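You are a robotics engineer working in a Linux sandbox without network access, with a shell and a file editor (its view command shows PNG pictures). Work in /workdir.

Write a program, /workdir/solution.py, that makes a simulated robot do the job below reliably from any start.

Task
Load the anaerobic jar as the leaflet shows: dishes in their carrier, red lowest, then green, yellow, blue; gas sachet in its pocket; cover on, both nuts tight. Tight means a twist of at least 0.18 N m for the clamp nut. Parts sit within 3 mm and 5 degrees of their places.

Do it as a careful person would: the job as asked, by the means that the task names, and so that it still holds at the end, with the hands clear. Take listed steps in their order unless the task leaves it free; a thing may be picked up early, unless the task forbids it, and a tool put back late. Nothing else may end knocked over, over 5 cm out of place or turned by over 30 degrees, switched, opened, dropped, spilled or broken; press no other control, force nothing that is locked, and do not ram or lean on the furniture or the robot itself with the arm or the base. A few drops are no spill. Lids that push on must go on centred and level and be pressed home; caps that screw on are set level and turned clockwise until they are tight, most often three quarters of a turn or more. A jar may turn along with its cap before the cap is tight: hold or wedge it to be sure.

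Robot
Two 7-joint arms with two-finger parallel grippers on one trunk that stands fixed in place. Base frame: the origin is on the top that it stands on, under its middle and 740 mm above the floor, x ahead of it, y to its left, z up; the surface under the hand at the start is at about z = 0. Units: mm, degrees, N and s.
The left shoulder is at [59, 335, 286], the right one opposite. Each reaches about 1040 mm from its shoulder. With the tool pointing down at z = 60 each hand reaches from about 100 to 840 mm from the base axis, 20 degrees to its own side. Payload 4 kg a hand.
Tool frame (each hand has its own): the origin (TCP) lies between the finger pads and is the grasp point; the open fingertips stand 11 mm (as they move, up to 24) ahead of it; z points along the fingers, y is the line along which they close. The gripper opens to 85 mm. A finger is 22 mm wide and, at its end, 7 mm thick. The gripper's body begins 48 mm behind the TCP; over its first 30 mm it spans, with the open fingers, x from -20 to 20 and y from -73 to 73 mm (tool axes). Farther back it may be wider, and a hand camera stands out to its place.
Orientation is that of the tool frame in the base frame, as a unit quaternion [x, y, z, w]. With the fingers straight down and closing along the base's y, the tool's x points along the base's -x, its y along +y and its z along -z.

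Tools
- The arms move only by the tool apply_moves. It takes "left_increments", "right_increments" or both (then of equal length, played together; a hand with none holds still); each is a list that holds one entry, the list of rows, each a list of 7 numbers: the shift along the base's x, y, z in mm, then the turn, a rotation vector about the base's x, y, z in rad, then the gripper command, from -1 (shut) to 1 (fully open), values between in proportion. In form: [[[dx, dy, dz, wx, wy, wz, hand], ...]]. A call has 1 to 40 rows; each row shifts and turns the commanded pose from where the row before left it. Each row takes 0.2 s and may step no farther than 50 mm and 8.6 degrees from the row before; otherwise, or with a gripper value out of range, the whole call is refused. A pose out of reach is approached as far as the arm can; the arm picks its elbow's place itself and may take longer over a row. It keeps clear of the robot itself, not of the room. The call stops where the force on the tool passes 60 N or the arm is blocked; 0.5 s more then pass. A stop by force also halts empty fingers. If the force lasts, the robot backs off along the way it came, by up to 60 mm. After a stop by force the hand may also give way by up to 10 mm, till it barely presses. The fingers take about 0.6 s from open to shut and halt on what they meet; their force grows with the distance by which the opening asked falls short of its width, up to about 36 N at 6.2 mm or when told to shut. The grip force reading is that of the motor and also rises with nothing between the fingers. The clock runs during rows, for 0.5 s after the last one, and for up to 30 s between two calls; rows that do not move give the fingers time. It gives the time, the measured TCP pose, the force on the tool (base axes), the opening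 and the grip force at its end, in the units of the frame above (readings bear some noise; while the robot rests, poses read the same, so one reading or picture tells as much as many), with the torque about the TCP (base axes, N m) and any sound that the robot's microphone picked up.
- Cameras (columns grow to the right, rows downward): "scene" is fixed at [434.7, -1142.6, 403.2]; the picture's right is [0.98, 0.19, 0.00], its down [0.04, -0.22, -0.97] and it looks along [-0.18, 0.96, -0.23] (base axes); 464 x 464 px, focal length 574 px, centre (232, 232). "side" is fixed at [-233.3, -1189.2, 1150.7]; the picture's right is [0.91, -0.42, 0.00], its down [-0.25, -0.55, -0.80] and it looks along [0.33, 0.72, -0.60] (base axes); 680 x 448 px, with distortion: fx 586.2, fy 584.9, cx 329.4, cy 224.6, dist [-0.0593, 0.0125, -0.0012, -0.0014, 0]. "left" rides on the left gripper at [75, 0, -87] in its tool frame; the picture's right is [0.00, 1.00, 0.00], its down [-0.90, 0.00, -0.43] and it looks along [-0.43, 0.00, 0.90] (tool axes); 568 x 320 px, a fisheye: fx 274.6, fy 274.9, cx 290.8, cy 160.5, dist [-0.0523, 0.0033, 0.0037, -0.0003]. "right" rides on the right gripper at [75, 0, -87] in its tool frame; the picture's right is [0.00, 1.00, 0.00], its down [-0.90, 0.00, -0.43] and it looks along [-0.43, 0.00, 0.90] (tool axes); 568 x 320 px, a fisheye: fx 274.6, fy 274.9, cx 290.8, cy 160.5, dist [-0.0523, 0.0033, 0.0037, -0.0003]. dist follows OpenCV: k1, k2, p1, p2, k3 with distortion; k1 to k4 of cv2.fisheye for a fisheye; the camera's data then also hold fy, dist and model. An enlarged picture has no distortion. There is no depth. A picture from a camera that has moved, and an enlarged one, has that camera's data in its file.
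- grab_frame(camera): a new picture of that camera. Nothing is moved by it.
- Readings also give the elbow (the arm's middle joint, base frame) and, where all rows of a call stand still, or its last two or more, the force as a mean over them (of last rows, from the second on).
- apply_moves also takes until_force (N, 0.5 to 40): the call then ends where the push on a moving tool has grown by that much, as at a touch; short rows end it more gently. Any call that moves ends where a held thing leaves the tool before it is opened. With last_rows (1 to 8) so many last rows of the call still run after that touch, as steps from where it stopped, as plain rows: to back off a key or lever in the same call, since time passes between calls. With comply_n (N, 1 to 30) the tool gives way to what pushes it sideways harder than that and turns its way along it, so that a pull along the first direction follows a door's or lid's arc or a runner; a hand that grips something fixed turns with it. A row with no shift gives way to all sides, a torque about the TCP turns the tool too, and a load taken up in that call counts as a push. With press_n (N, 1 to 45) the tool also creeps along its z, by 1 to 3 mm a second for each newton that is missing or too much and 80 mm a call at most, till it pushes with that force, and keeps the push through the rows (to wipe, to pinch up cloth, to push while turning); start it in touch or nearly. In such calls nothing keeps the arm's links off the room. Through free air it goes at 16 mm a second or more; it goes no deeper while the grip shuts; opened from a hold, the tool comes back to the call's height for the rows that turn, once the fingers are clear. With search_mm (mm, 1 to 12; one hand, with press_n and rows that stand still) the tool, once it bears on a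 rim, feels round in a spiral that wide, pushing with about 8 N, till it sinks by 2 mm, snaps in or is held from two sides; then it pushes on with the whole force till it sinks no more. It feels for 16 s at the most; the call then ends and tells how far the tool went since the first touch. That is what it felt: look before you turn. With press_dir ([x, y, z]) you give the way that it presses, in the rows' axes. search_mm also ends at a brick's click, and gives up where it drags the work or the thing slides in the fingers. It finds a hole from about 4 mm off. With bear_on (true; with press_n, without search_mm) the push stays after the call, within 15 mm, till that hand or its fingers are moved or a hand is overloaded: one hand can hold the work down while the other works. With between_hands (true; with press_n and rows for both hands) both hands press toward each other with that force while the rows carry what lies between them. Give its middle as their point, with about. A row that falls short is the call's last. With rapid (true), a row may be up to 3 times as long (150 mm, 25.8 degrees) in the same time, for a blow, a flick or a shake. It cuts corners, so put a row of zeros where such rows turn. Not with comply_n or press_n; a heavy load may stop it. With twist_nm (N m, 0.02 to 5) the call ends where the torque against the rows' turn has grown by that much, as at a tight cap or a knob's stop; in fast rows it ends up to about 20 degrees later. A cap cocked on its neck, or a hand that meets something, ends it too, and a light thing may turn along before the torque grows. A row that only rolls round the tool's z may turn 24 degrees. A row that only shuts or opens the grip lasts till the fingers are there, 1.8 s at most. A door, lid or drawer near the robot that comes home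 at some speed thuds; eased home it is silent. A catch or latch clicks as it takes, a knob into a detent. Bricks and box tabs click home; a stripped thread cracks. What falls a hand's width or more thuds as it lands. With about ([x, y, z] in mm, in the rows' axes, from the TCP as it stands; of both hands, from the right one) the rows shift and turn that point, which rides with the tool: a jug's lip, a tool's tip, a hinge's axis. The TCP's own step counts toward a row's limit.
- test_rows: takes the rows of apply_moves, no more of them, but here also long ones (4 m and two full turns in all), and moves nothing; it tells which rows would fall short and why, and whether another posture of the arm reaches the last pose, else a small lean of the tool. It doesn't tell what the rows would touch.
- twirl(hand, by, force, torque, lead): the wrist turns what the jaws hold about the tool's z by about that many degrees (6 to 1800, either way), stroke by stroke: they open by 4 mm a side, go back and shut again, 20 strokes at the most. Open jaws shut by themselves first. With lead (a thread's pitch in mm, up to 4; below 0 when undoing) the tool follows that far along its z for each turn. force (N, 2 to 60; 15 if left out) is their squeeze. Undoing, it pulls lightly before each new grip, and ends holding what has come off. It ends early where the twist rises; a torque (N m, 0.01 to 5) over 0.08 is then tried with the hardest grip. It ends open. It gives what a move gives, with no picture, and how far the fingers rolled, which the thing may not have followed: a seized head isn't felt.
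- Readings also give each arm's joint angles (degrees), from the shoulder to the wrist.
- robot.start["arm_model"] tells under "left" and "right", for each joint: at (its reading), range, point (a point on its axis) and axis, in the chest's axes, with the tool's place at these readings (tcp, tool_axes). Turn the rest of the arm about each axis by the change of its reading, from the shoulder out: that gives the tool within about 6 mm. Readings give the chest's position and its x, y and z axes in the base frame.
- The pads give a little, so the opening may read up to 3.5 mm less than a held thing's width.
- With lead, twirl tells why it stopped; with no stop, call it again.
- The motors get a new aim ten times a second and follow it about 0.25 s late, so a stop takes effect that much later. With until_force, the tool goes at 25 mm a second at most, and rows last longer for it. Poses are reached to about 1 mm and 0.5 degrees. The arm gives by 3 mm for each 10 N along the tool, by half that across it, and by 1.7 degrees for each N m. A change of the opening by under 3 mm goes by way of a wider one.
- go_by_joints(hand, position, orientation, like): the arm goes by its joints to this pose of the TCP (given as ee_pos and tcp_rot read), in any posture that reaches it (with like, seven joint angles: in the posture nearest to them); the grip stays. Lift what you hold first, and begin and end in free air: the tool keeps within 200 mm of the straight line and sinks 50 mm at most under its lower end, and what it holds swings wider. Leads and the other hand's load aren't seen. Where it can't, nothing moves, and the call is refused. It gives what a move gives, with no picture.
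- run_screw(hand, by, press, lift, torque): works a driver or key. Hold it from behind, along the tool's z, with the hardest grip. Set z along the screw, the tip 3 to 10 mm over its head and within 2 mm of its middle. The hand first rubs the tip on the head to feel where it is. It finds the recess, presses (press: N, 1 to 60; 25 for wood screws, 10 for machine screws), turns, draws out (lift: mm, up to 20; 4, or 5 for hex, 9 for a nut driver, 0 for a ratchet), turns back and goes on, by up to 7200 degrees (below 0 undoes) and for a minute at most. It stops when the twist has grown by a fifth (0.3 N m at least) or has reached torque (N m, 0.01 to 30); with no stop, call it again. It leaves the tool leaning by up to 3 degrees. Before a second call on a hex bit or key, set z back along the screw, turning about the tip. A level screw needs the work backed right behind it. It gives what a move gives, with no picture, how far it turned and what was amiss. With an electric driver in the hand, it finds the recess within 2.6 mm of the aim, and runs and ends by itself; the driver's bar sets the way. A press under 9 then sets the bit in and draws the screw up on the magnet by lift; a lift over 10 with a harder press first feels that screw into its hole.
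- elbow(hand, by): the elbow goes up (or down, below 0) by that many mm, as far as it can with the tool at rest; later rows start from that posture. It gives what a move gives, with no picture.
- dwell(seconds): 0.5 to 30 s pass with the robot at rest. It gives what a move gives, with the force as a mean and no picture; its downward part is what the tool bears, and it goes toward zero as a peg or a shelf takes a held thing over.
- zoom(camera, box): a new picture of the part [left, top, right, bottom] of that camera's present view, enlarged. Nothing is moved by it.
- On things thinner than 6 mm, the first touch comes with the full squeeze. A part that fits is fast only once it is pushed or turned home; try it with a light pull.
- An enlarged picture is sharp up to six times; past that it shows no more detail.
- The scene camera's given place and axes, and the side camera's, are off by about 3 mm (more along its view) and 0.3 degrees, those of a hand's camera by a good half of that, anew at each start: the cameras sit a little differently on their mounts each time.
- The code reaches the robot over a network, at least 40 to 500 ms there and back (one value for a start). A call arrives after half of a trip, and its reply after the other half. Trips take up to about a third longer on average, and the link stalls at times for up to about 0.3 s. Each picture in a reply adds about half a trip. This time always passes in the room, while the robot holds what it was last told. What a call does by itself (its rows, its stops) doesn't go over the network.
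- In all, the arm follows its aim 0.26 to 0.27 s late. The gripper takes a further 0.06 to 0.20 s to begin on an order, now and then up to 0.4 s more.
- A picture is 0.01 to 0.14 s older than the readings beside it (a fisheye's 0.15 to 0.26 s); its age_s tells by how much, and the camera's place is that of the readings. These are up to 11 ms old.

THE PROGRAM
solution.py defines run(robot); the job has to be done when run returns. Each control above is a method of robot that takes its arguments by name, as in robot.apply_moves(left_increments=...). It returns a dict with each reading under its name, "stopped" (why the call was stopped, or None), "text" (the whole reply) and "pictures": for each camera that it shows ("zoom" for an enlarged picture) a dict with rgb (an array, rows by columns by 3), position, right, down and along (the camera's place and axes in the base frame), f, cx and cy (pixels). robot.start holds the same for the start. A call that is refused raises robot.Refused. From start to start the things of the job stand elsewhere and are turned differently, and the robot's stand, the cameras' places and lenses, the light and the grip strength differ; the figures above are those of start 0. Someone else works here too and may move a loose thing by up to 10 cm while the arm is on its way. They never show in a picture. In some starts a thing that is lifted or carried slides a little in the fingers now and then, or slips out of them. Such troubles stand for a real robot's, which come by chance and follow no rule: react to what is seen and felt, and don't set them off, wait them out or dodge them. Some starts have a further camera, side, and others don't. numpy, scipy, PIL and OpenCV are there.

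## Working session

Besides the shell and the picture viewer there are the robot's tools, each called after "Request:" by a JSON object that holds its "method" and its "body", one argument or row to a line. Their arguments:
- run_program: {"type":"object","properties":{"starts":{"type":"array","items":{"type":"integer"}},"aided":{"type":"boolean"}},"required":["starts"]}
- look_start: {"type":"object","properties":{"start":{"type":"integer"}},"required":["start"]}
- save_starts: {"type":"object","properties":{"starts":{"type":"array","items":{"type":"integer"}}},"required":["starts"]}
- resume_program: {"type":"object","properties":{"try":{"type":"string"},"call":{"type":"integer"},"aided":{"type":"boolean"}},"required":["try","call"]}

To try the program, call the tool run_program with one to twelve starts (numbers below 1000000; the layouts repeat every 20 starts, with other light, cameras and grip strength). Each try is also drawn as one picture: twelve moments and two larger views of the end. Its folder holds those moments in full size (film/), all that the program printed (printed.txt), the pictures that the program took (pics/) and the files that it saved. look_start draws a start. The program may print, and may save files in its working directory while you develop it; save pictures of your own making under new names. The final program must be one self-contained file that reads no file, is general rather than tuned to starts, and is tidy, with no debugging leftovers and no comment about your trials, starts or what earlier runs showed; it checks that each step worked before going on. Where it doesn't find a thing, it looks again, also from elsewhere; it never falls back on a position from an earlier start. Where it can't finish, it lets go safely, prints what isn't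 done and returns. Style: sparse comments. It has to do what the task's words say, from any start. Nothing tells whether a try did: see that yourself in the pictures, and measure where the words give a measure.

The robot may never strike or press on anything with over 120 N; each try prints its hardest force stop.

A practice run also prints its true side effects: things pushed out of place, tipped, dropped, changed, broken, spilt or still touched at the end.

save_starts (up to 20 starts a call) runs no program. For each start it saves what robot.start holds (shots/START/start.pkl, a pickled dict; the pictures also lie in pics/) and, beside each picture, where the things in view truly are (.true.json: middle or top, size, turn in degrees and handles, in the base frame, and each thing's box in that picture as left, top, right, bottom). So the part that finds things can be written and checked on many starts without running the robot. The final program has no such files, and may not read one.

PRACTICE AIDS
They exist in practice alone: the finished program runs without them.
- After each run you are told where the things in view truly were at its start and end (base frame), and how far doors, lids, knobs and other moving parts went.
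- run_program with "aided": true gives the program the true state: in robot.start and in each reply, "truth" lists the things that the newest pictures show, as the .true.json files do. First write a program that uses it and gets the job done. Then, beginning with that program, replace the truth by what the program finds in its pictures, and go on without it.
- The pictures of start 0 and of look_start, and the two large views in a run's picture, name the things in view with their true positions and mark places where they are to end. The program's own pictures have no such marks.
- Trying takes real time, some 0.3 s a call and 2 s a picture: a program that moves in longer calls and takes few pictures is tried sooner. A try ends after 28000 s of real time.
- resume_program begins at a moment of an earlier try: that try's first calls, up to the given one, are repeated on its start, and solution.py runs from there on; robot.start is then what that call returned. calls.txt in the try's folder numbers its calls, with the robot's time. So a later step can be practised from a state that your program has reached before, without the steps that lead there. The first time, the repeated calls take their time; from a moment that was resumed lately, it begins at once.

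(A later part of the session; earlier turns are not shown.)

```bash
cd /workdir/dev; cat parts/60_hands.py
```

```text
# ---------------------------------------------------------------- moving and looking

class Hands:
    """Takes the arms about the bench and finds the parts with their cameras."""

    def __init__(self, robot):
        self.link = Link(robot)
        self.arms = [Arm(self.link, side) for side in ("left", "right")]
        self.scene = Scene(self.arms)
        self.barred = []
        self.surveys, self.charted = 0, False

    def hang(self, arm, pose):
        """How far the hand or its load comes below the TCP."""
        load = self.scene.held_by(arm)
        points = [[0, 0, tip_ahead(0)], *(carry(load.offset, load.kind.solid) if load else [])]
        return -np.min(np.array(points) @ pose[2, :3])

    def above(self, arm, pose, level=CRUISE):
        return at_height(pose, max(pose[2, 3], level + self.hang(arm, pose)))

    def level_at(self, arm, pose):
        """The pose, but leaning as the hand now does if it has a load to keep level."""
        if not self.scene.held_by(arm):
            return pose
        return place(*pose[:3, 3], yaw_of(pose) - yaw_of(arm.pose)) @ place(*-arm.pose[:3, 3]) @ arm.pose

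    def route(self, arm, goal):
        obstacles, load = self.scene.obstacles(), self.scene.held_by(arm)
        detours = [[], [arm.drawn_in(arm.pose), arm.drawn_in(goal)],
                   [self.level_at(arm, tool(370, 220 * arm.outward, 0, 180))]]
        if max(arm.pose[2, 3], goal[2, 3]) > CHARTED_HEIGHT:
            detours.pop(0)
        cruise = max([CRUISE, *(part.pose[2, 3] + part.kind.height + 12 for part in self.scene.placed())])
        for level, stops in itertools.product(cruise + np.array([0, 70, 140]), detours):
            marks = [self.above(arm, pose, level) for pose in (arm.pose, *stops, goal)]
            way = [pose for start, end in zip(marks, marks[1:]) for pose in arm.sweep(start, end)]
            room = [clearance(pose, arm.opening, obstacles, load) for pose in way]
            free = min(room) > min(0, room[0] - 1, room[-1] - 1) and (stops is detours[-1] or all(map(arm.leeway, way)))
            if free and arm.can_follow([*way, goal]):
                return [*way, goal]
        self.barred.append((arm, goal))
        raise Trouble(f"the {arm.side} hand has no way there")

    def write_off(self, part):
        """Takes the part for fallen; it is looked for again."""
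        part.offset, part.holder = place(*part.pose[:2, 3], 0, yaw_of(part.pose)), None
        part.lost = part.handled = True
        for thing in (part, *self.scene.riders(part)):
            thing.seated = False

    def check_load(self, arm):
        load = self.scene.held_by(arm)
        if load and arm.opening < load.grip.width - 6:
            self.write_off(load)
            raise Trouble(f"the {load.name} slipped out of the fingers")

    def go(self, arm, poses, **options):
        stopped = arm.follow(poses, **options)
        self.check_load(arm)
        if stopped:
            raise Trouble(f"the {arm.side} arm met something; {stopped}")

    def glide(self, arm, goal):
        way = self.route(arm, goal)
        while way:
            arm.raise_elbow(70)
            count = arm.safe_count(way)
            leg, way = way[:count], way[count:]
            self.go(arm, leg, pause=0 if way else 2)

    def rest(self, arm):
        if np.linalg.norm(arm.pose[:3, 3] - arm.rest[:3, 3]) > 20:
            self.glide(arm, self.level_at(arm, arm.rest))

    def travel(self, arm, goal):
        for other in self.arms:
            if other is not arm:
                self.rest(other)
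        self.glide(arm, goal)
        note(arm.side, "at", arm.pose, "elbow off", np.round(arm.reading("elbow") - arm.posture(goal)[0]), "y", arm.reading("elbow")[1], "roll", round(arm.roll(goal)))  #dev
        if np.linalg.norm(arm.pose[:3, 3] - goal[:3, 3]) > 8 or np.linalg.norm(turn_between(arm.pose, goal)) > 4:
            self.barred.append((arm, goal))
            raise Trouble(f"the {arm.side} arm fell short")

    def viewpoint(self, arm, part, attitude, angle):
        """The pose with this attitude from which the camera has the part at that angle from the tool's axis."""
        middle = carry(part.pose, [0, 0, part.kind.height / 2])
        load, level = self.scene.held_by(arm), max(CRUISE, part.pose[2, 3] + part.kind.height + 15)
        if part is self.scene.jar and self.scene.cover.holder is part:
            middle, level = middle + [0, 0, 55], 275
        elif part.kind is STUD:
            level = 172
        elif part.kind.radius > 60 and not load:
            level += 45
        pose = self.above(arm, at_height(attitude, 0), level)
        eye, ray = carry(pose, CAMERA_AT), pose[:3, :3] @ [-np.sin(np.radians(angle)), 0, np.cos(np.radians(angle))]
        return place(*(middle - eye - ray * (middle[2] - eye[2]) / ray[2])) @ pose

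    def viewpoints(self, part, arms, liked=None):
        """Arms and poses for a look at the part, the handiest first."""
        found = []
        for arm in arms:
            load, start = self.scene.held_by(arm), arm.pose if liked is None else liked
            attitude = start if load else tool(0, 0, 0, yaw_of(start))
            angles = (20, 8, 32) if not load else {COVER: (0,), NUT: (4, 12)}.get(load.kind, (6, 12))
            obstacles = self.scene.obstacles(arm)
            for yaw, angle in itertools.product(range(-180, 180, 30), angles):
                pose = self.viewpoint(arm, part, place(yaw=yaw) @ attitude, angle)
                score = rate(arm, pose, arm.opening, obstacles, load)
                if score > 0 and not is_barred(arm, pose, self.barred):
                    effort = abs(yaw) / 700 + abs(angle - angles[0]) / 150 + apart(pose, arm.pose) / 3000
                    found.append((score - effort - 0.1 * (apart(arm.pose, arm.rest) < 20), arm, pose))
        return [(arm, pose) for _, arm, pose in sorted(found, key=lambda entry: -entry[0])]

    def picture(self, arm, box=None, subject=None):
        if box is None:
            picture = self.link.call("grab_frame", camera=arm.side)["pictures"][arm.side]
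        else:
            picture = self.link.call("zoom", camera=arm.side, box=box)["pictures"]["zoom"]
        view = View(picture, arm.mount, arm.pose, arm.opening)
        view.index = self.link.shots  #dev
        load = self.scene.held_by(arm)
        if load and load is not subject:
            view.hide(carry(load.pose, load.kind.solid))
        return view

    def close_up(self, arm, part, margin):
        solids = [drum(kind.radius, kind.height) for kind in part.guises] if len(part.guises) > 1 else [part.kind.solid]
        points = carry(part.pose, np.vstack(solids))
        pixels = arm.first_view.project(carry(arm.first_view.tool @ inverse(arm.pose), points))
        size = np.array(arm.first_view.rgb.shape[1::-1])
        spare = margin * arm.first_view.focal[0] / np.linalg.norm(points.mean(0) - carry(arm.pose, CAMERA_AT))
        half = np.minimum(max(48, np.ptp(pixels, axis=0).max() / 2 + spare), size / 2)
        centre = np.clip((pixels.min(0) + pixels.max(0)) / 2, half, size - half)
        return self.picture(arm, [int(v) for v in (*(centre - half), *(centre + half))], part)

    def match(self, view, part, spread, turned, free=FLAT):
        """Looks for the part in the view near where it should be, and notes its place and how it lies."""
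        fits = [(part.pose, 0.0, part.kind)]
        for kind in part.guises:
            edges, most = self.scene.shape(part) if kind is part.kind else kind.edges, min(turned, kind.period / 2)
            yaws = np.arange(-most, most + 0.1, 5 if kind.radius < 60 else 3)
            for start in (part.pose, *search(view, edges, part.pose, spread, yaws, min(2.0, kind.radius / 6))):
                with contextlib.suppress(Trouble):
                    fits.append((*fit([view], edges, start, free, FINE if kind is STUD else COARSE), kind))
        pose, share, kind = max(fits, key=lambda entry: entry[1] * (abs(entry[0][2, 3] - part.pose[2, 3]) < 9))
        note("match", part.name, "pic", view.index, pose, "share", share, [round(f[1], 2) for f in fits[1:]], part.kinds.index(kind), "was", part.pose)  #dev
        keep(view, part, pose, share)  #dev
        if share < (0.7 if part in self.scene.dishes else 0.55):
            return False
        if kind in (CARRIER, COVER) and part.holder is None and view.is_speckled(carry(pose, drum(kind.radius, 1))):
            return False
        if kind is FLAT_SACHET and part.lost:
            pose = min(pose, pose @ place(yaw=180),
                       key=lambda way: view.sample(view.project(carry(way, SACHET_TITLE))).mean())
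        part.kind = kind
        self.scene.note_place(part, pose)
        x, y, _ = np.abs(carry(inverse(pose), view.camera[:3, 3]))
        edge_on = kind is SACHET and y < 0.6 * (x - 15)
        return not edge_on

    def look_for(self, part, arms=None, liked=None, spread=14, turned=180, free=FLAT, sides=3):
        """Goes to look at the part, from other sides too if need be; returns the view that showed it, if any."""
        tried = []
        for arm, pose in self.viewpoints(part, arms or self.arms, liked):
            if len(tried) < sides and all(abs(wrap(yaw_of(pose) - yaw)) > 50 for yaw in tried):
                tried.append(yaw_of(pose))
                self.travel(arm, pose)
                view = self.close_up(arm, part, spread)
                if self.match(view, part, spread, turned, free):
                    return view
        return None

    def find(self, part, *args, **options):
        view, root = self.look_for(part, *args, **options), part.root()
        if view:
            return view
        if part in self.scene.berths and root not in (part, self.scene.stand) and self.look_for(root, spread=8, turned=6):
            self.write_off(part)
        else:
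            root.lost = True
        raise Trouble(f"the {part.name} is not where it was expected")

    def calibrate(self, arm):
        """Finds how the camera sits on the hand from views of the jar at different wrist angles."""
        jar, views = self.scene.jar, []
        options = [pose for _, pose in self.viewpoints(jar, [arm])]
        chosen = options[:1]

        def novelty(pose):
            return min(100, *(abs(wrap(yaw_of(pose) - yaw_of(other))) for other in chosen))

        while options and len(chosen) < 3:
            chosen.append(max(options, key=novelty))
        chosen.sort(key=arm.roll, reverse=bool(arm.roll(arm.pose) > 0))
        for pose in chosen:
            self.travel(arm, pose)
            view, before = self.close_up(arm, jar, 12), jar.pose
            if self.match(view, jar, 14, 9, LEVEL):
                jar.offset[2, 3] = 0.0
                views = [*views, view] if apart(before, jar.pose) < 8 else [view]
        jar.lost = len(views) < 2
        if jar.lost:
            raise Trouble("the jar is not where it was expected")
        pose, share = fit(views, JAR.edges, jar.pose, ranges=(4, 3, 2, 1.5, 0.8, 0.6), mounts=True)
        note("calibrated", arm.side, arm.mount, pose, share)  #dev
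        if share < 0.5:
            arm.mount[:] = 0.0
            raise Trouble(f"the views of the {arm.side} camera do not agree")
        jar.seen_at(pose)
        arm.calibrated = True

    def survey(self):
        """Wide pictures of the whole bench, from other places each time."""
        views, shifted = [], (0, 30, -25)[self.surveys % 3]
        self.surveys += 1
        for arm in sorted(self.arms, key=lambda arm: -apart(arm.pose, arm.rest)):
            if not self.scene.held_by(arm):
                arm.ask_opening(FULL_OPENING)
            for x, y, yaw in ((290, 330, 90), (380, 350, 180), (400, 120, 180), (400, 190, -90)):
                self.travel(arm, self.level_at(arm, tool(x + shifted, y * arm.outward, 400, yaw * arm.outward)))
                views.append(self.picture(arm))
        return Chart(views)

    def guesses(self, chart, part):
        """Places on the bench where the part may stand, the likeliest first."""
        last = part.offset
        others = [other for other in self.scene.placed() if other.holder is None and other is not part and not other.lost]
        found = [(score * (1.0 if last is None or apart(last, pose) < 160 else 0.5), pose)
                 for signs in self.scene.signs(part) for score, pose in chart.candidates(*signs)
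                 if all(apart(pose, other.pose) > 0.7 * other.kind.radius + 8 for other in others)]
        note("guesses", part.name, [(round(s, 2), p[:2, 3].tolist()) for s, p in sorted(found, key=lambda e: -e[0])[:5]])  #dev
        places = []
        for _, pose in sorted(found, key=lambda entry: -entry[0]):
            if all(apart(pose, other) > 8 for other in places):
                places.append(pose)
        return places[:2 + len(part.guises)]

    def on_cover(self, chart, nut):
        """Places on the closed jar where a fallen nut may lie."""
        jar = self.scene.jar
        if nut not in self.scene.nuts or not self.scene.cover.seated:
            return []
        spots = [raised(pose, NUT_SEAT) for _, pose in chart.candidates(NUT.signs[:1], NUT_SEAT)]
        return [(jar, inverse(jar.pose) @ spot) for spot in spots if apart(spot, jar.pose) < 95
                and all(apart(spot, other.pose) > 15 for other in self.scene.nuts if other is not nut)][:2]

    def take_stock(self):
        """Looks for fallen parts in their seats, then for whatever is still missing all over the bench."""
        scene = self.scene
        for part in (part for part in scene.parts if part.lost):
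            near = [(holder, seat) for holder, seat in scene.perches(part) if apart(holder.pose @ seat, part.pose) < 25]
            self.confirm(part, near)
        if not self.charted or any(part.lost for part in scene.parts):
            self.search_bench()
        missing = [part.name for part in scene.parts if part.lost]
        if scene.stand.lost and scene.stand.offset is not None and all(arm.calibrated for arm in self.arms):
            scene.stand.lost = False
            self.write_off(scene.sachet)
        if missing:
            raise Trouble(f"not found: {', '.join(missing)}")

    def search_bench(self):
        scene, chart, options = self.scene, self.survey(), {}
        for part in (part for part in scene.parts if part.holder is None):
            places = self.guesses(chart, part)
            if part is scene.stand and not scene.riders(part):
                part.offset = next((pose for pose in places if 15 < apart(pose, part.pose) < 130), part.offset)
            elif part.lost or not any(apart(pose, part.pose) < 12 for pose in places):
                options[part] = [(None, pose) for pose in (*places, part.offset) if pose is not None], part.offset
                part.offset, part.lost = next(iter(places), part.offset), False
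        scene.surroundings = chart.surroundings(scene.placed())
        for part in options:
            part.lost = True
        while options:
            here = max(self.arms, key=lambda arm: apart(arm.pose, arm.rest)).pose
            part = min(options, key=lambda part: 0 if part is scene.jar or part.offset is None else apart(part.offset, here))
            places, part.offset = options.pop(part)
            self.confirm(part, self.on_cover(chart, part) + places + scene.perches(part))
        scene.surroundings, self.charted = chart.surroundings(scene.placed()), True

    def confirm(self, part, places):
        """Looks for a lost part at each holder and offset until it is found."""
        scene, last = self.scene, part.offset
        arms = [arm for arm in self.arms if not scene.held_by(arm)]
        lead = part if part is scene.jar else [part, *scene.riders(part)][-1]
        for part.holder, part.offset in places:
            free = FLAT if all(arm.calibrated for arm in arms) and part.holder is None else LEVEL
            try:
                if not self.look_for(lead, arms, free=free):
                    continue
                if lead in scene.dishes and lead is not part and not self.look_for(part, arms, spread=4, turned=60):
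                    continue
            except Trouble:
                continue
            for thing in (part, *scene.riders(scene.stand)):
                thing.offset[2, 3] = {None: 0.0, scene.stand: SACHET_FOOT}.get(thing.holder, thing.offset[2, 3])
            part.lost = any(other is not part and other.holder is part.holder and not other.lost
                            and np.linalg.norm((other.pose - part.pose)[:3, 3]) < 12 for other in scene.placed())
            if not part.lost:
                return
        part.holder, part.offset = None, last
```

```bash
cd /workdir/dev; cat parts/70_job.py
```

```text
# ---------------------------------------------------------------- the job

PITCH, TIGHT, HOLD_DOWN = 1.0, 0.3, 15.0
MOST_TROUBLES, MOST_REPEATS = 20, 5


class Job(Hands):
    def __init__(self, robot):
        super().__init__(robot)
        self.loose_nuts = list(self.scene.nuts)
        self.current = None

    # Taking up and setting down

    def close_on(self, move, part):
        """Brings the open fingers round the part, checking its place on the way, and shuts them."""
        arm, grip, self.current = move.arm, move.grip, part
        self.scene.note_place(part, move.source)
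        arm.ask_opening(grip.width + (18 if part.holder is None else 12))
        self.travel(arm, raised(move.source @ grip.pose, 45))
        free = FLAT if part.holder in (None, self.scene.stand) else LEVEL
        if not self.match(self.close_up(arm, part, 12), part, 13, 5, free):
            self.find(part, [arm], spread=25, turned=30, sides=2)
            self.travel(arm, raised(part.pose @ grip.pose, 45))
            self.match(self.close_up(arm, part, 6), part, 6, 5)
        if apart(part.pose, move.source) > 8:
            raise Trouble(f"the {part.name} has been moved")
        pose = part.pose @ grip.pose
        self.go(arm, [raised(pose, 25)], step=12)
        try:
            self.go(arm, [raised(pose, 5)], step=5, until_force=4)
            self.go(arm, [pose], step=2, until_force=4)
            note("grip at", arm.pose, "err", arm.pose[:3, 3] - pose[:3, 3], turn_between(arm.pose, pose))  #dev
            arm.set_opening(0)
            note("closed", arm.opening, arm.reading("ft_force"), arm.reading("grasp_force"), arm.pose)  #dev
            if not grip.width - 5 < arm.opening < grip.width + 3:
                arm.set_opening(grip.width + 12)
                raise Trouble(f"the fingers did not close on the {part.name}")
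        except Trouble:
            part.root().lost = True
            if part.failures:
                self.barred.append((arm, pose))
            raise
        part.grip = grip

    def pick(self, move, part):
        self.close_on(move, part)
        part.pass_to(move.arm)
        part.offset[1, 3] = inverse(move.grip.pose)[1, 3]
        part.seated, part.handled = False, True
        self.go(move.arm, [raised(move.arm.pose, 12)], step=6)

    def measure_hold(self, arm, part):
        """Notes how the part lies in the fingers; returns whether the picture showed it."""
        view = self.close_up(arm, part, 8)
        edges = functools.partial(moved_edges, self.scene.shape(part), part.offset)
        starts = [shift([x, 0, z, 0, lean, 0]) for x, z, lean in
                  ((0, 0, 0), (0, 5, 0), (4, 2, 0), (-4, 2, 0), (0, 2, 7), (0, 2, -7), (0, 10, 0), (0, 2, 15), (0, 2, -15))]
        best, share = arm.pose, 0.0
        for start in starts:
            pose, found = fit([view], edges, arm.pose @ start, FREE, (4.0, 3.0, 1.5, 0.8, 0.6),
                              stiffness=np.array([0.2, 0.2, 0.2, 3.0, 0.3, 0.3]))
            if found > share + 0.03:
                best, share = pose, found
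            if share > 0.85:
                break
        keep(view, part, best @ part.offset, share)  #dev
        change = inverse(arm.pose) @ best  #dev
        note("in hand", part.name, "pic", view.index, "moved", change[:3, 3], turn_between(np.eye(4), change), "share", share)  #dev
        if share > 0.6:
            part.seen_at(best @ part.offset)
        return share > 0.6

    def lower(self, arm, part, goal, mouth, push):
        """Lets the held part down until it bears; returns its height over the goal, or None if nothing bore it."""
        pose = goal @ inverse(part.offset)
        stages = [(mouth + 8, 5, 3), (mouth + 2.5, 2, 3), (max(mouth - 6, 3), 1.5, push), (4, 4, push), (-6, 1, 3)]
        for height, step, force in stages:
            if height < arm.pose[2, 3] - pose[2, 3] - 1:
                stopped = arm.follow([raised(pose, height)], step=step, until_force=force)
                self.check_load(arm)
                if height == mouth + 2.5 and not stopped and part.kind in (COVER, NUT):
                    arm.settle(raised(pose, height))
                note("  lower", height, "off", arm.pose[:3, 3] - pose[:3, 3], turn_between(arm.pose, pose), arm.reading("ft_force"), arm.opening)  #dev
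                if stopped:
                    return arm.pose[2, 3] - pose[2, 3]
        return None

    def let_go(self, arm, part, holder):
        arm.set_opening(part.grip.width + 9)
        part.pass_to(holder)
        self.go(arm, [raised(arm.pose, 20)], step=8, until_force=6)

    def set_down(self, arm, part, spot):
        self.travel(arm, raised(spot @ inverse(part.offset), 40))
        self.measure_hold(arm, part)
        left = self.lower(arm, part, spot, 0, 3)
        early = left is not None and left > 5
        if early and part.failures < 4:
            part.failures += 2
            self.barred.append((arm, spot @ part.grip.pose))
            raise Trouble(f"something is in the way of the {part.name}")
        self.let_go(arm, part, None)
        part.offset, part.lost = spot, early

    def put_aside(self, arm, part):
        """Sets the held part back on the bench."""
        move = Planner(self.scene, part, None, self.barred).by_way_of(lambda spot: 1.0, [Move(1.0, arm, part.grip)])
        if not move.arm:
            raise Cramped(f"there is no room for the {part.name}")
        self.set_down(arm, part, move.goal)

    def shift_part(self, move, part):
        self.pick(move, part)
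        self.set_down(move.arm, part, move.goal)

    # Placing

    def clear_carrier(self, berth):
        """Moves the carrier to where the hands can load it and lift it, if they cannot where it stands."""
        carrier = self.scene.carrier
        planner = Planner(self.scene, carrier, self.scene.jar, self.barred)

        def loadable(spot):
            return max(planner.rated(arm, spot @ berth.seats[0] @ grip.pose, grip.width + 6, planner.loose)
                       for arm in self.arms for grip in berth.grips)

        if loadable(carrier.pose) < 0.45:
            ends = planner.ends(self.scene.goals(carrier), self.scene.berths[carrier].grips)
            move = planner.by_way_of(lambda spot: min(loadable(spot), max(0.3, planner.direct(spot, ends).score)))
            note("carrier first", loadable(carrier.pose), move.score, move.goal)  #dev
            if move.arm and loadable(move.goal) > loadable(carrier.pose) + 0.1:
                self.shift_part(move, carrier)

    def bring(self, part, receiver, goals, grips):
        """Picks the part up in one of the grips that suits a goal, after moving it on the bench if none does."""
        for least in (0.0 if part.kind is SACHET else 0.4, 0.2, -2.0):
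            planner = Planner(self.scene, part, receiver, self.barred)
            ends = planner.ends(goals, grips)
            move = planner.direct(part.pose, ends)
            note("plan", part.name, move.score, move.arm and (move.arm.side, move.grip.pitch))  #dev
            if move.score < least:
                detour = planner.by_way_of(lambda spot: planner.direct(spot, ends).score)
                note("detour", detour.score, detour.arm and (detour.arm.side, detour.grip.pitch), detour.goal)  #dev
                if detour.arm and detour.score > move.score:
                    self.shift_part(detour, part)
                    continue
            if move.arm:
                self.pick(move, part)
                return move
        raise Cramped(f"no grip takes the {part.name} to its place")

    def tip_up(self, part):
        """Turns a fallen part a quarter turn towards upright, and sets it down again."""
        fallen = part.kind
        spots = Planner(self.scene, part).free_spots()[:240]
        move = self.bring(part, None, [spot @ inverse(fallen.quarter) for spot in spots], fallen.tipping)
        part.kind, part.offset = fallen.righted, part.offset @ fallen.quarter
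        part.grip = move.grip.moved(inverse(fallen.quarter))
        self.set_down(move.arm, part, move.goal @ fallen.quarter)
        self.find(part, turned=30 if isinstance(part.kind, Fallen) else 180)

    def unload(self, dish):
        """Lifts the top dish out of the carrier, past its handle, and sets it on the bench."""
        carrier, berth = self.scene.carrier, self.scene.berths[dish]
        if not self.match(self.find(carrier, spread=8, turned=15), dish, 5, 180):
            self.find(dish, spread=6)
        planner = Planner(self.scene, dish, carrier, self.barred)
        takes = list(planner.takes(dish.pose, [grip.moved(place(yaw=-yaw_of(dish.offset))) for grip in berth.grips]))
        ends = planner.ends(self.scene.goals(dish), berth.grips)
        move = planner.by_way_of(lambda spot: max(0.3, planner.direct(spot, ends).score), takes)
        if not move.arm:
            raise Cramped(f"no grip takes the {dish.name} out of the carrier")
        self.pick(move, dish)
        out = at_height(dish.pose, 76) @ inverse(dish.offset)
        self.go(move.arm, [out, place(*carrier.pose[:3, 1] * -7) @ out], step=5)
        self.set_down(move.arm, dish, move.goal)

    def aim(self, arm, berth):
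        """Measures the receiver; returns the seat, turned the way that suits the hand, and its pose."""
        part, receiver = berth.part, berth.receiver
        obstacles = self.scene.obstacles(arm, part, receiver)

        def ease(seat):
            pose = receiver.pose @ seat @ inverse(part.offset)
            return sum(max(0, rate(arm, pose, arm.opening + 6, obstacles - [0, 0, 0, slack])) for slack in (0, 1.5, 3))

        seat = max((twin for seat in self.scene.free_seats(part) for twin in part.twins(seat)), key=ease)
        note("aim", part.name, seat, np.array([ease(twin) for twin in part.twins(seat)][:2]))  #dev
        self.find(receiver, [arm], receiver.pose @ seat @ inverse(part.offset), 12, 10)
        if ease(seat) <= 0:
            part.failures += 2
            raise Trouble(f"this grip does not take the {part.name} to its place")
        return seat, receiver.pose @ seat

    def hover(self, arm, part, pose):
        """Brings the held part to the pose and makes up for how it lies in the fingers."""
        self.travel(arm, pose @ inverse(part.offset))
        if not self.measure_hold(arm, part) and not part.failures:
            raise Trouble(f"the {part.name} has shifted in the fingers")
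        self.go(arm, [pose @ inverse(part.offset)], step=5)

    def insert(self, arm, berth):
        part, receiver = berth.part, berth.receiver
        seat, goal = self.aim(arm, berth)
        if receiver is self.scene.carrier:
            aside = goal @ place(0, -7)
            self.hover(arm, part, at_height(aside, 114))
            self.go(arm, [at_height(aside, 76) @ inverse(part.offset)], step=5, until_force=3)
        else:
            self.hover(arm, part, at_height(goal, CRUISE))
        left = self.lower(arm, part, goal, berth.mouth, berth.push)
        note("left", part.name, left)  #dev
        if left is None or left > 3.5:
            raise Trouble(f"the {part.name} did not come to its seat")
        self.let_go(arm, part, receiver)
        part.offset = seat
        self.go(arm, [self.above(arm, arm.pose)], pause=2)

    def inspect(self, arm, berth):
        """Checks by a picture that the part sits on a seat, with any dishes still right in it."""
        part, receiver, stack = berth.part, berth.receiver, self.scene.riders(berth.part)
        view, turned = self.close_up(arm, receiver, 6), 180 if part in self.scene.dishes else 10
        if not (self.match(view, receiver, 4, 3) and self.match(view, part, 4, turned)):
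            view = self.find(receiver, spread=8, turned=6)
            if not (self.match(view, part, 6, turned) or self.look_for(part, spread=6)):
                self.write_off(part)
                raise Trouble(f"the {part.name} is not to be seen in its place")
        part.seated = berth.is_met() and all(self.scene.berths[dish].is_met()
                                             for dish in stack[-1:] if self.match(view, dish, 4, 30))
        if not part.seated:
            for dish in stack:
                dish.seated = False
            raise Trouble(f"the {part.name} does not sit right")

    # Nuts

    def stroke(self, arm, axis):
        """The yaw at which a clockwise stroke round the axis begins, and the stroke's length."""
        middle = tool(*axis, NUT_SEAT + NUT_GRIP, -arm.roll(tool(*axis, NUT_SEAT + NUT_GRIP, 0)))
        obstacles = self.scene.obstacles(arm, self.scene.jar)
        rolls = np.arange(120, -121, -30)
        free = [rate(arm, middle @ place(yaw=-roll), NUT_OPENING, obstacles) > 0 for roll in rolls]
        runs = [[roll for roll, _ in run] for good, run in itertools.groupby(zip(rolls, free), lambda pair: pair[1]) if good]
        run = max(runs, key=len, default=[])
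        if len(run) < 3:
            raise Cramped("the hand has no room to turn the nut")
        return yaw_of(middle) + run[0], float(run[0] - run[-1])

    def start_nut(self, arm, berth):
        """Sets the held nut on its stud and turns it until the thread holds it."""
        nut = berth.part
        stud = Part("stud", STUD)
        stud.holder, stud.offset = berth.receiver, self.aim(arm, berth)[0]
        self.find(stud, [arm], spread=2.5, turned=0, free=FLAT[:2], sides=2)
        goal = stud.pose
        yaw, length = self.stroke(arm, goal[:2, 3])
        goal = goal @ place(yaw=yaw - yaw_of(goal @ inverse(nut.offset)))
        self.hover(arm, nut, raised(goal, 32))
        left = self.lower(arm, nut, goal, berth.mouth, berth.push)
        note("left", nut.name, left)  #dev
        if left is None or not 4 < left < berth.mouth - 0.4:
            raise Trouble(f"the {nut.name} did not find its stud")
        poses = [raised(goal, left - 1.5 * share) @ place(yaw=-length * share) @ inverse(nut.offset)
                 for share in np.linspace(0, 1, int(length / 8) + 1)[1:]]
        arm.follow(poses, twist_nm=0.12)
        note("first stroke", nut.pose, arm.reading("ft_force"), arm.reading("wrist_torque"))  #dev
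        self.check_load(arm)
        self.let_go(arm, nut, berth.receiver)
        nut.seated, nut.failures = True, 0

    def look_at_nut(self, arm, nut):
        """Looks at a nut on its stud from just above; returns how far over its seat it is."""
        self.go(arm, [at_height(arm.pose, nut.pose[2, 3] + 65)], pause=2)
        if not self.match(self.close_up(arm, nut, 6), nut, 5, 15, LEVEL):
            if not self.look_for(nut, [arm], spread=6, free=LEVEL):
                self.find(self.scene.jar, spread=8, turned=6)
                self.write_off(nut)
                raise Trouble(f"the {nut.name} is not to be seen on its stud")
        return nut.pose[2, 3] - NUT_SEAT

    def regrip(self, arm, nut, yaw):
        """Rolls the open hand back to this yaw and shuts it on the nut."""
        pose = tool(*nut.pose[:2, 3], max(nut.pose[2, 3], NUT_SEAT) + NUT_GRIP, yaw)
        arm.ask_opening(NUT_OPENING)
        arm.spin(arm.roll(arm.pose) - arm.roll(pose), 23.5)
        arm.raise_elbow(130)
        self.go(arm, [pose], step=5, until_force=5)
        arm.set_opening(0)
        self.check_grip(arm, nut)

    @staticmethod
    def check_grip(arm, nut):
        if not 22 < arm.opening < 29:
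            arm.set_opening(NUT_OPENING)
            raise Trouble(f"the fingers are not on the {nut.name}")

    def screw(self, arm, nut, by, step, limit):
        """Turns the gripped nut on; returns how far it went and whether the twist stopped it."""
        before = arm.roll(arm.pose)
        stopped = arm.spin(by, step, PITCH * by / 360, twist_nm=limit)
        turned = before - arm.roll(arm.pose)
        nut.seen_at(place(*nut.pose[:2, 3], nut.pose[2, 3] - PITCH * turned / 360, yaw_of(arm.pose) - 15))
        note("screw", round(nut.pose[2, 3] - NUT_SEAT, 1), "turned", round(turned), arm.pose, arm.opening, arm.reading("ft_force"), arm.reading("wrist_torque"))  #dev
        self.check_grip(arm, nut)
        return turned, bool(stopped)

    def run_down(self, arm, nut):
        """Spins a started nut down until it meets the cover."""
        first, length = self.stroke(arm, nut.pose[:2, 3])
        stalls = 0
        while stalls < 3 and nut.pose[2, 3] > NUT_SEAT - 0.8:
            close = nut.pose[2, 3] < NUT_SEAT + 1.8
            self.regrip(arm, nut, first)
            _, stopped = self.screw(arm, nut, length, 12 if close else 23.5, 0.1)
            stalls += 3 if close and (stopped or arm.twist > 0.13) else stopped
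            arm.set_opening(NUT_OPENING)
        nut.offset[2, 3] = max(nut.offset[2, 3], NUT_SEAT)
        self.go(arm, [raised(arm.pose, 25)], step=8)

    def hold_down(self, arm, pose):
        """Presses the shut fingers on the cover, so that the jar cannot turn along with a nut."""
        arm.ask_opening(0)
        self.glide(arm, raised(pose, 12))
        arm.follow([raised(pose, -4)], step=3, until_force=3)
        arm.play(arm.still(6), press_n=HOLD_DOWN, press_dir=[0, 0, -1], bear_on=True)
        note("hold", arm.pose, arm.pose[:3, 3] - pose[:3, 3], arm.reading("ft_force"))  #dev
        if arm.reading("ft_force")[2] < HOLD_DOWN / 2 or abs(arm.pose[2, 3] - pose[2, 3]) > 6:
            self.barred.append((arm, pose))
            raise Trouble("the hand does not bear on the cover")

    def tighten(self, arm, nut, first):
        """Turns the nut on by small steps until it bears the twist at rest."""
        total, most, limit = 0.0, 0.0, 600.0
        while total < limit and most < TIGHT:
            self.regrip(arm, nut, first)
            end = total + LAST_STROKE
            while total < min(end, limit) and most < TIGHT:
                by = 4.0 if most > 0.1 or total < 10 else 8.0
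                self.screw(arm, nut, by, 3.5, 1.0)
                total, most = total + by, max(most, arm.twist)
                limit = min(limit, total + 120) if most > 0.15 else limit
            arm.set_opening(NUT_OPENING)
        if most < 0.8 * TIGHT:
            raise Trouble(f"the {nut.name} does not get tight")

    def finish_nut(self, nut):
        """Tightens the nut while the other hand holds the jar."""
        self.find(self.scene.jar, spread=20, turned=15)
        arm, grip, helper, press = pair_hands(self.scene, nut, self.barred)
        note("pair", arm.side, grip, press)  #dev
        arm.ask_opening(NUT_OPENING)
        self.travel(arm, at_height(grip, nut.pose[2, 3] + 65))
        if self.look_at_nut(arm, nut) > 2.2 and nut.failures < 2:
            nut.failures += 1
            return self.run_down(arm, nut)
        self.hold_down(helper, press)
        if not arm.can_follow(last_stroke(grip)):
            self.barred.append((arm, grip))
            raise Trouble("the hands are in each other's way")
        self.tighten(arm, nut, yaw_of(last_stroke(grip)[0]))
        self.go(helper, [raised(helper.pose, 20)], step=8)
        self.rest(helper)
        height = self.look_at_nut(arm, nut)
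        note("tight", nut.name, "height", height)  #dev
        if height > 2.5:
            raise Trouble(f"the {nut.name} binds above its seat")
        self.loose_nuts.remove(nut)

    # The whole

    def advance(self):
        """Does the next thing that is left; returns False when nothing is."""
        scene = self.scene
        berth = next((berth for berth in scene.berths.values() if not berth.part.seated), None)
        nut = next((nut for nut in self.loose_nuts if nut.seated), None)
        held = next((part for part in scene.parts if part.holder in self.arms), None)
        self.current = held or (berth.part if berth else nut)
        if not self.charted or any(part.lost for part in scene.parts):
            self.take_stock()
        elif not all(arm.calibrated for arm in self.arms):
            self.calibrate(max((arm for arm in self.arms if not arm.calibrated), key=lambda arm: apart(arm.pose, arm.rest)))
        elif held and held is berth.part and held.grip in berth.grips:
            self.deliver(held.holder, berth)
        elif held:
            self.put_aside(held.holder, held)
        elif berth:
            self.fetch(berth)
        elif nut:
            self.finish_nut(nut)
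        else:
            return False
        return True

    def fetch(self, berth):
        """Takes the part in hand, or first does what that waits for."""
        part, scene = berth.part, self.scene
        stack = scene.riders(scene.carrier) if berth.receiver is scene.carrier else []
        if berth.receiver is scene.carrier:
            self.clear_carrier(berth)
        if stack and not stack[-1].seated:
            self.unload(stack[-1])
        elif isinstance(part.kind, Fallen):
            self.tip_up(part)
        elif part.kind is NUT and part.holder is scene.jar and np.linalg.norm(berth.miss()[:2, 3]) < 3:
            part.seated = True
        else:
            self.bring(part, berth.receiver, scene.goals(part), berth.grips)

    def deliver(self, arm, berth):
        if berth.part.kind is NUT:
            self.start_nut(arm, berth)
            self.look_at_nut(arm, berth.part)
            self.run_down(arm, berth.part)
        else:
            self.insert(arm, berth)
            self.inspect(arm, berth)

    def recover(self):
        """Lifts the hands clear, and sets down a part that has failed too often in its grip."""
        for arm in self.arms:
            part = self.scene.held_by(arm)
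            if self.above(arm, arm.pose)[2, 3] > arm.pose[2, 3] + 1:
                self.go(arm, [self.above(arm, arm.pose)], step=5, until_force=15)
            if part and part.failures >= 3:
                self.put_aside(arm, part)
                part.failures = 1

    def begin(self):
        for arm in self.arms:
            arm.follow([at_height(arm.pose, arm.rest[2, 3])])
        for arm in self.arms:
            try:
                arm.unwind()
            except Trouble:
                self.rest(arm)
            note("unwound", arm.pose, arm.reading("joint angles"))  #dev

    def end(self):
        for arm in self.arms:
            for _ in range(3):
                try:
                    self.recover()
                    if self.scene.held_by(arm):
                        self.put_aside(arm, self.scene.held_by(arm))
                    self.rest(arm)
                    break
                except Trouble as trouble:
                    print(f"While clearing away: {trouble}.")

    def work(self):
        troubles, steps = [], [self.begin]
        while len(troubles) < MOST_TROUBLES:
            try:
                if steps:
                    steps.pop()()
                if not self.advance():
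                    break
            except Trouble as trouble:
                print(f"Trying again: {trouble}.")
                gist = str(trouble).split(";")[0]
                troubles, steps = [*troubles, gist], [self.recover]
                if self.current:
                    self.current.failures += 1
                if isinstance(trouble, Cramped):
                    self.barred.clear()
                if isinstance(trouble, Cramped) or troubles[-3:].count(gist) == 3:
                    self.charted = False
                if troubles[-MOST_REPEATS:].count(gist) == MOST_REPEATS:
                    break
        self.end()
        return ([f"the {part.name} is not in its place" for part in self.scene.berths if not part.seated]
                + [f"the {nut.name} is not tight" for nut in self.loose_nuts])


def run(robot):
    undone = Job(robot).work()
    print(f"Not done: {'; '.join(undone)}." if undone else "The jar is loaded and closed.")
```

```bash
cd /workdir/dev; cat k2.py; cat ed.py; cat jm.sh; cat build_dev.sh caps.py; python3 k2.py 2>&1 | tail -40
```

```text
from dv import *
def rim_edges(eye):
    studs = np.vstack([flanks(np.array([x, 0.0]), 3.0, 122, STUD_TOP - 1.5, eye) for x in (STUD_X, -STUD_X)])
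    lug = np.vstack([line((74, 12, 115.5), (92, 12, 115.5), (0, 1, 0)), line((74, -12, 115.5), (92, -12, 115.5), (0, -1, 0)),
                     line((94, -10, 115.5), (94, 10, 115.5), (1, 0, 0))])
    return marked((arc(64.9, RIM, spacing=5), REDDER), (arc(67.8, RIM, spacing=5), -REDDER),
                  (outline(half_turned(lug), 110, eye), LIGHTER), (studs, ANY))
for r in ('032_start94','032_start66','031_start62','020_start45','021_start46','021_start47','022_start49','022_start57'):
    K=kept(r); print(r,K[-1]['mount'])
    i0=next(i for i,k in enumerate(K) if k['name']=='carrier' and k['holder']=='jar'); i1=next((i for i,k in enumerate(K) if k['name']=='cover' and k['holder']=='jar'),len(K)+1)
    for k in K[i0-3:i1-1]:
        if k['name']=='jar':
            a,sa=fit([k['view']],rim_edges,k['prior']); b,sb=fit([k['view']],rim_edges,k['prior'],LEVEL); c,sc=fit([k['view']],rim_edges,k['prior'],FREE)
            print('  ',k['index'],show(k['pose'])[[0,1,3]],round(k['share'],2),'|',show(a)[[0,1,3]],round(sa,2),'|',show(b)[:4],round(sb,2),'|',show(c),round(sc,2))
def sub(f,*pairs):
    s=open(f).read()
    for a,b in pairs:
        if s.count(a)!=1: print('MISS',f,s.count(a),repr(a[:90])); continue
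        s=s.replace(a,b)
    open(f,'w').write(s)
#!/bin/bash
./build_dev.sh caps.py $1; (JOINTS=1 timeout 550 python3 mock.py 0 1 2 3 4 5 6 7 8 9 > /tmp/a.txt 2>&1 &  JOINTS=1 timeout 550 python3 mock.py 10 11 12 13 14 15 16 17 18 19 > /tmp/b.txt 2>&1; wait); cat /tmp/a.txt /tmp/b.txt | grep -v "^\[\|is loaded" | tr -d '\n' | sed 's/== /\n/g; s/  */ /g; s/\.0//g' | cut -c1-230; echo
#!/bin/bash
cd /workdir/dev
cat parts/*.py devrun.py "$@" > ../solution.py
python3 -m py_compile ../solution.py
MOST_TROUBLES,MOST_REPEATS=9,4
   50 [435.71 203.99 -50.58] 0.8 | [435.66 203.98 -50.55] 0.93 | [435.65 203.98  -0.03 -50.54] 0.94 | [436.09 203.65   0.1  -50.46   0.27] 0.94
   51 [435.72 203.92 -50.61] 0.85 | [435.71 203.94 -50.62] 0.95 | [435.69 203.94  -0.09 -50.62] 0.96 | [436.46 203.44   0.18 -50.61   0.44] 0.98
   53 [436.2  204.03 -50.81] 0.88 | [436.16 204.01 -50.8 ] 0.93 | [436.15 204.     0.26 -50.77] 0.94 | [436.25 203.97   0.26 -50.76   0.06] 0.94
   55 [435.78 203.9  -50.85] 0.69 | [435.79 203.91 -50.82] 1.0 | [435.77 203.88  -0.15 -50.76] 1.0 | [435.86 204.16  -0.08 -50.84   0.14] 1.0
   57 [436.01 203.94 -50.15] 0.53 | [436.07 203.82 -50.14] 0.63 | [435.86 203.87   0.68 -50.22] 0.82 | [436.74 203.5    0.56 -50.22   0.6 ] 0.82
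   58 [436.62 204.01 -49.55] 0.62 | [436.43 204.02 -54.82] 0.8 | [435.8  204.35   0.72 -50.85] 1.0 | [440.98 201.65   1.04 -50.81   3.7 ] 1.0
031_start62 [-1.09  0.44 -5.48  0.14  0.03  0.02]
   47 [381.19 -76.58 176.07] 0.98 | [381.18 -76.55 176.07] 0.96 | [381.19 -76.55   0.04 176.09] 0.95 | [381.2  -76.85   0.03 176.08   0.17] 0.95
   49 [380.97 -76.38 175.9 ] 0.8 | [380.95 -76.37 175.9 ] 0.93 | [380.96 -76.38   0.04 175.89] 0.91 | [380.8  -76.45   0.01 175.91   0.09] 0.92
   51 [381.15 -76.92 175.89] 0.78 | [381.13 -76.85 175.97] 0.87 | [381.15 -76.83   0.18 175.99] 0.87 | [380.96 -77.25   0.22 176.03   0.26] 0.87
   53 [381.38 -76.05 175.93] 0.62 | [381.39 -76.06 175.93] 0.92 | [381.35 -75.97  -0.21 175.93] 0.97 | [381.28 -76.63  -0.1  175.95   0.29] 1.0
   55 [381.44 -75.93 176.12] 0.66 | [381.4  -75.94 176.12] 0.81 | [381.38 -76.16   0.43 176.03] 0.87 | [381.17 -76.03   0.44 176.04   0.17] 0.91
020_start45 [-0.17  1.81  3.28  0.13  0.03  0.02]
   44 [349.11  12.81 -84.51] 0.98 | [349.1   12.79 -84.52] 1.0 | [349.09  12.8   -0.03 -84.53] 1.0 | [349.04  11.85  -0.12 -84.53   0.49] 1.0
   46 [348.7   12.39 -84.55] 0.75 | [348.7   12.38 -84.56] 0.94 | [348.69  12.38  -0.12 -84.55] 0.94 | [348.57  12.61  -0.1  -84.58   0.14] 0.94
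   51 [348.95  12.63 -84.56] 0.9 | [348.94  12.62 -84.57] 0.96 | [349.    12.63   0.24 -84.56] 0.96 | [349.16  12.76   0.26 -84.59   0.11] 0.97
   53 [348.95  12.88 -84.64] 0.85 | [348.95  12.87 -84.64] 0.98 | [348.97  12.88  -0.11 -84.65] 0.98 | [348.74  13.17  -0.03 -84.6    0.18] 0.98
   55 [348.86  12.74 -84.63] 0.78 | [348.87  12.75 -84.63] 0.96 | [348.86  12.75   0.1  -84.62] 0.95 | [348.45  12.91   0.11 -84.57   0.24] 0.95
   57 [349.84  12.78 -85.24] 0.63 | [348.92  12.59 -84.6 ] 0.86 | [348.91  12.64   0.32 -84.6 ] 0.84 | [349.3   12.89   0.25 -84.58   0.25] 0.87
021_start46 [-0.47  0.41  0.25  0.19  0.12  0.07]
   48 [436.23 203.46 -50.69] 0.99 | [436.18 203.45 -50.67] 0.98 | [436.17 203.45   0.13 -50.67] 0.99 | [436.51 202.65   0.3  -50.62   0.5 ] 0.98
   50 [435.76 203.46 -50.92] 0.82 | [435.73 203.45 -50.61] 0.94 | [435.74 203.46   0.01 -50.62] 0.94 | [435.98 203.13   0.09 -50.56   0.22] 0.93
   62 [436.06 203.29 -50.71] 0.87 | [436.04 203.28 -50.71] 0.93 | [436.04 203.29   0.04 -50.7 ] 0.93 | [435.96 203.     0.03 -50.7    0.17] 0.93
   64 [435.92 203.15 -50.72] 0.71 | [435.93 203.16 -50.71] 1.0 | [435.92 203.18   0.03 -50.71] 1.0 | [436.   203.29   0.04 -50.73   0.07] 1.0
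021_start47 [-0.05  1.22  1.1   0.3   0.    0.  ]
   56 [359.61  49.82 -89.99] 0.99 | [359.61  49.85 -89.99] 0.98 | [359.58  49.86   0.16 -89.97] 0.98 | [359.71  49.38   0.24 -89.94   0.28] 0.98
   58 [359.7   50.32 -89.92] 0.82 | [359.68  50.33 -89.88] 0.96 | [359.76  50.32   0.17 -89.94] 0.96 | [359.98  50.03   0.23 -89.82   0.2 ] 0.93
   60 [360.46  49.71 -90.05] 0.85 | [360.36  49.71 -90.  ] 0.95 | [360.22  49.71   0.65 -89.98] 0.96 | [360.49  49.72   0.57 -90.     0.14] 0.96
   62 [359.84  50.14 -89.93] 0.71 | [359.83  50.14 -89.91] 0.94 | [359.84  50.12  -0.43 -90.01] 1.0 | [360.27  49.86  -0.23 -89.89   0.27] 1.0
   64 [359.82  49.94 -89.94] 0.63 | [359.83  49.94 -89.95] 0.79 | [359.72  49.92   0.21 -90.03] 0.89 | [360.11  49.64   0.16 -89.98   0.27] 0.88
022_start49 [-0.09  0.25 -1.12  0.16 -0.09 -0.03]
   56 [459.89  84.88 -94.94] 0.96 | [459.86  84.88 -94.96] 0.99 | [459.83  84.89   0.23 -94.98] 0.99 | [459.86  84.8    0.18 -94.98   0.05] 0.99
   58 [459.56  84.7  -95.06] 0.83 | [459.59  84.7  -95.01] 0.97 | [459.58  84.72  -0.26 -94.98] 0.96 | [459.8   85.14  -0.15 -95.12   0.25] 0.96
   60 [459.54  84.71 -94.98] 0.98 | [459.51  84.71 -94.96] 0.99 | [459.49  84.74   0.23 -94.95] 0.99 | [459.86  84.92   0.05 -94.93   0.23] 0.99
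022_start57 [1.48 1.12 1.3  0.2  0.09 0.02]
   58 [ 449.65  -83.08 -172.78] 0.98 | [ 449.58  -83.09 -172.78] 0.97 | [ 449.56  -83.01    0.48 -172.75] 0.98 | [ 449.68  -82.14    0.53 -172.81    0.49] 0.95
   60 [ 449.02  -83.   -172.91] 0.78 | [ 449.01  -83.01 -172.92] 0.92 | [ 449.01  -82.96   -0.23 -172.91] 0.92 | [ 449.39  -82.77   -0.18 -172.94    0.21] 0.91
   62 [ 449.46  -82.9  -172.54] 0.91 | [ 449.47  -82.94 -172.57] 0.93 | [ 449.47  -82.97    0.23 -172.62] 0.93 | [ 449.37  -82.54    0.25 -172.64    0.24] 0.93
   64 [ 449.63  -83.47 -172.68] 0.77 | [ 449.65  -83.48 -172.67] 0.89 | [ 449.65  -83.47    0.25 -172.64] 0.88 | [ 449.52  -83.33    0.26 -172.66    0.11] 0.89
   66 [ 449.43  -83.19 -172.56] 0.7 | [ 449.37  -83.21 -172.56] 0.86 | [ 449.43  -83.21    0.25 -172.55] 0.85 | [ 448.88  -82.45    0.17 -172.58    0.55] 0.87
```

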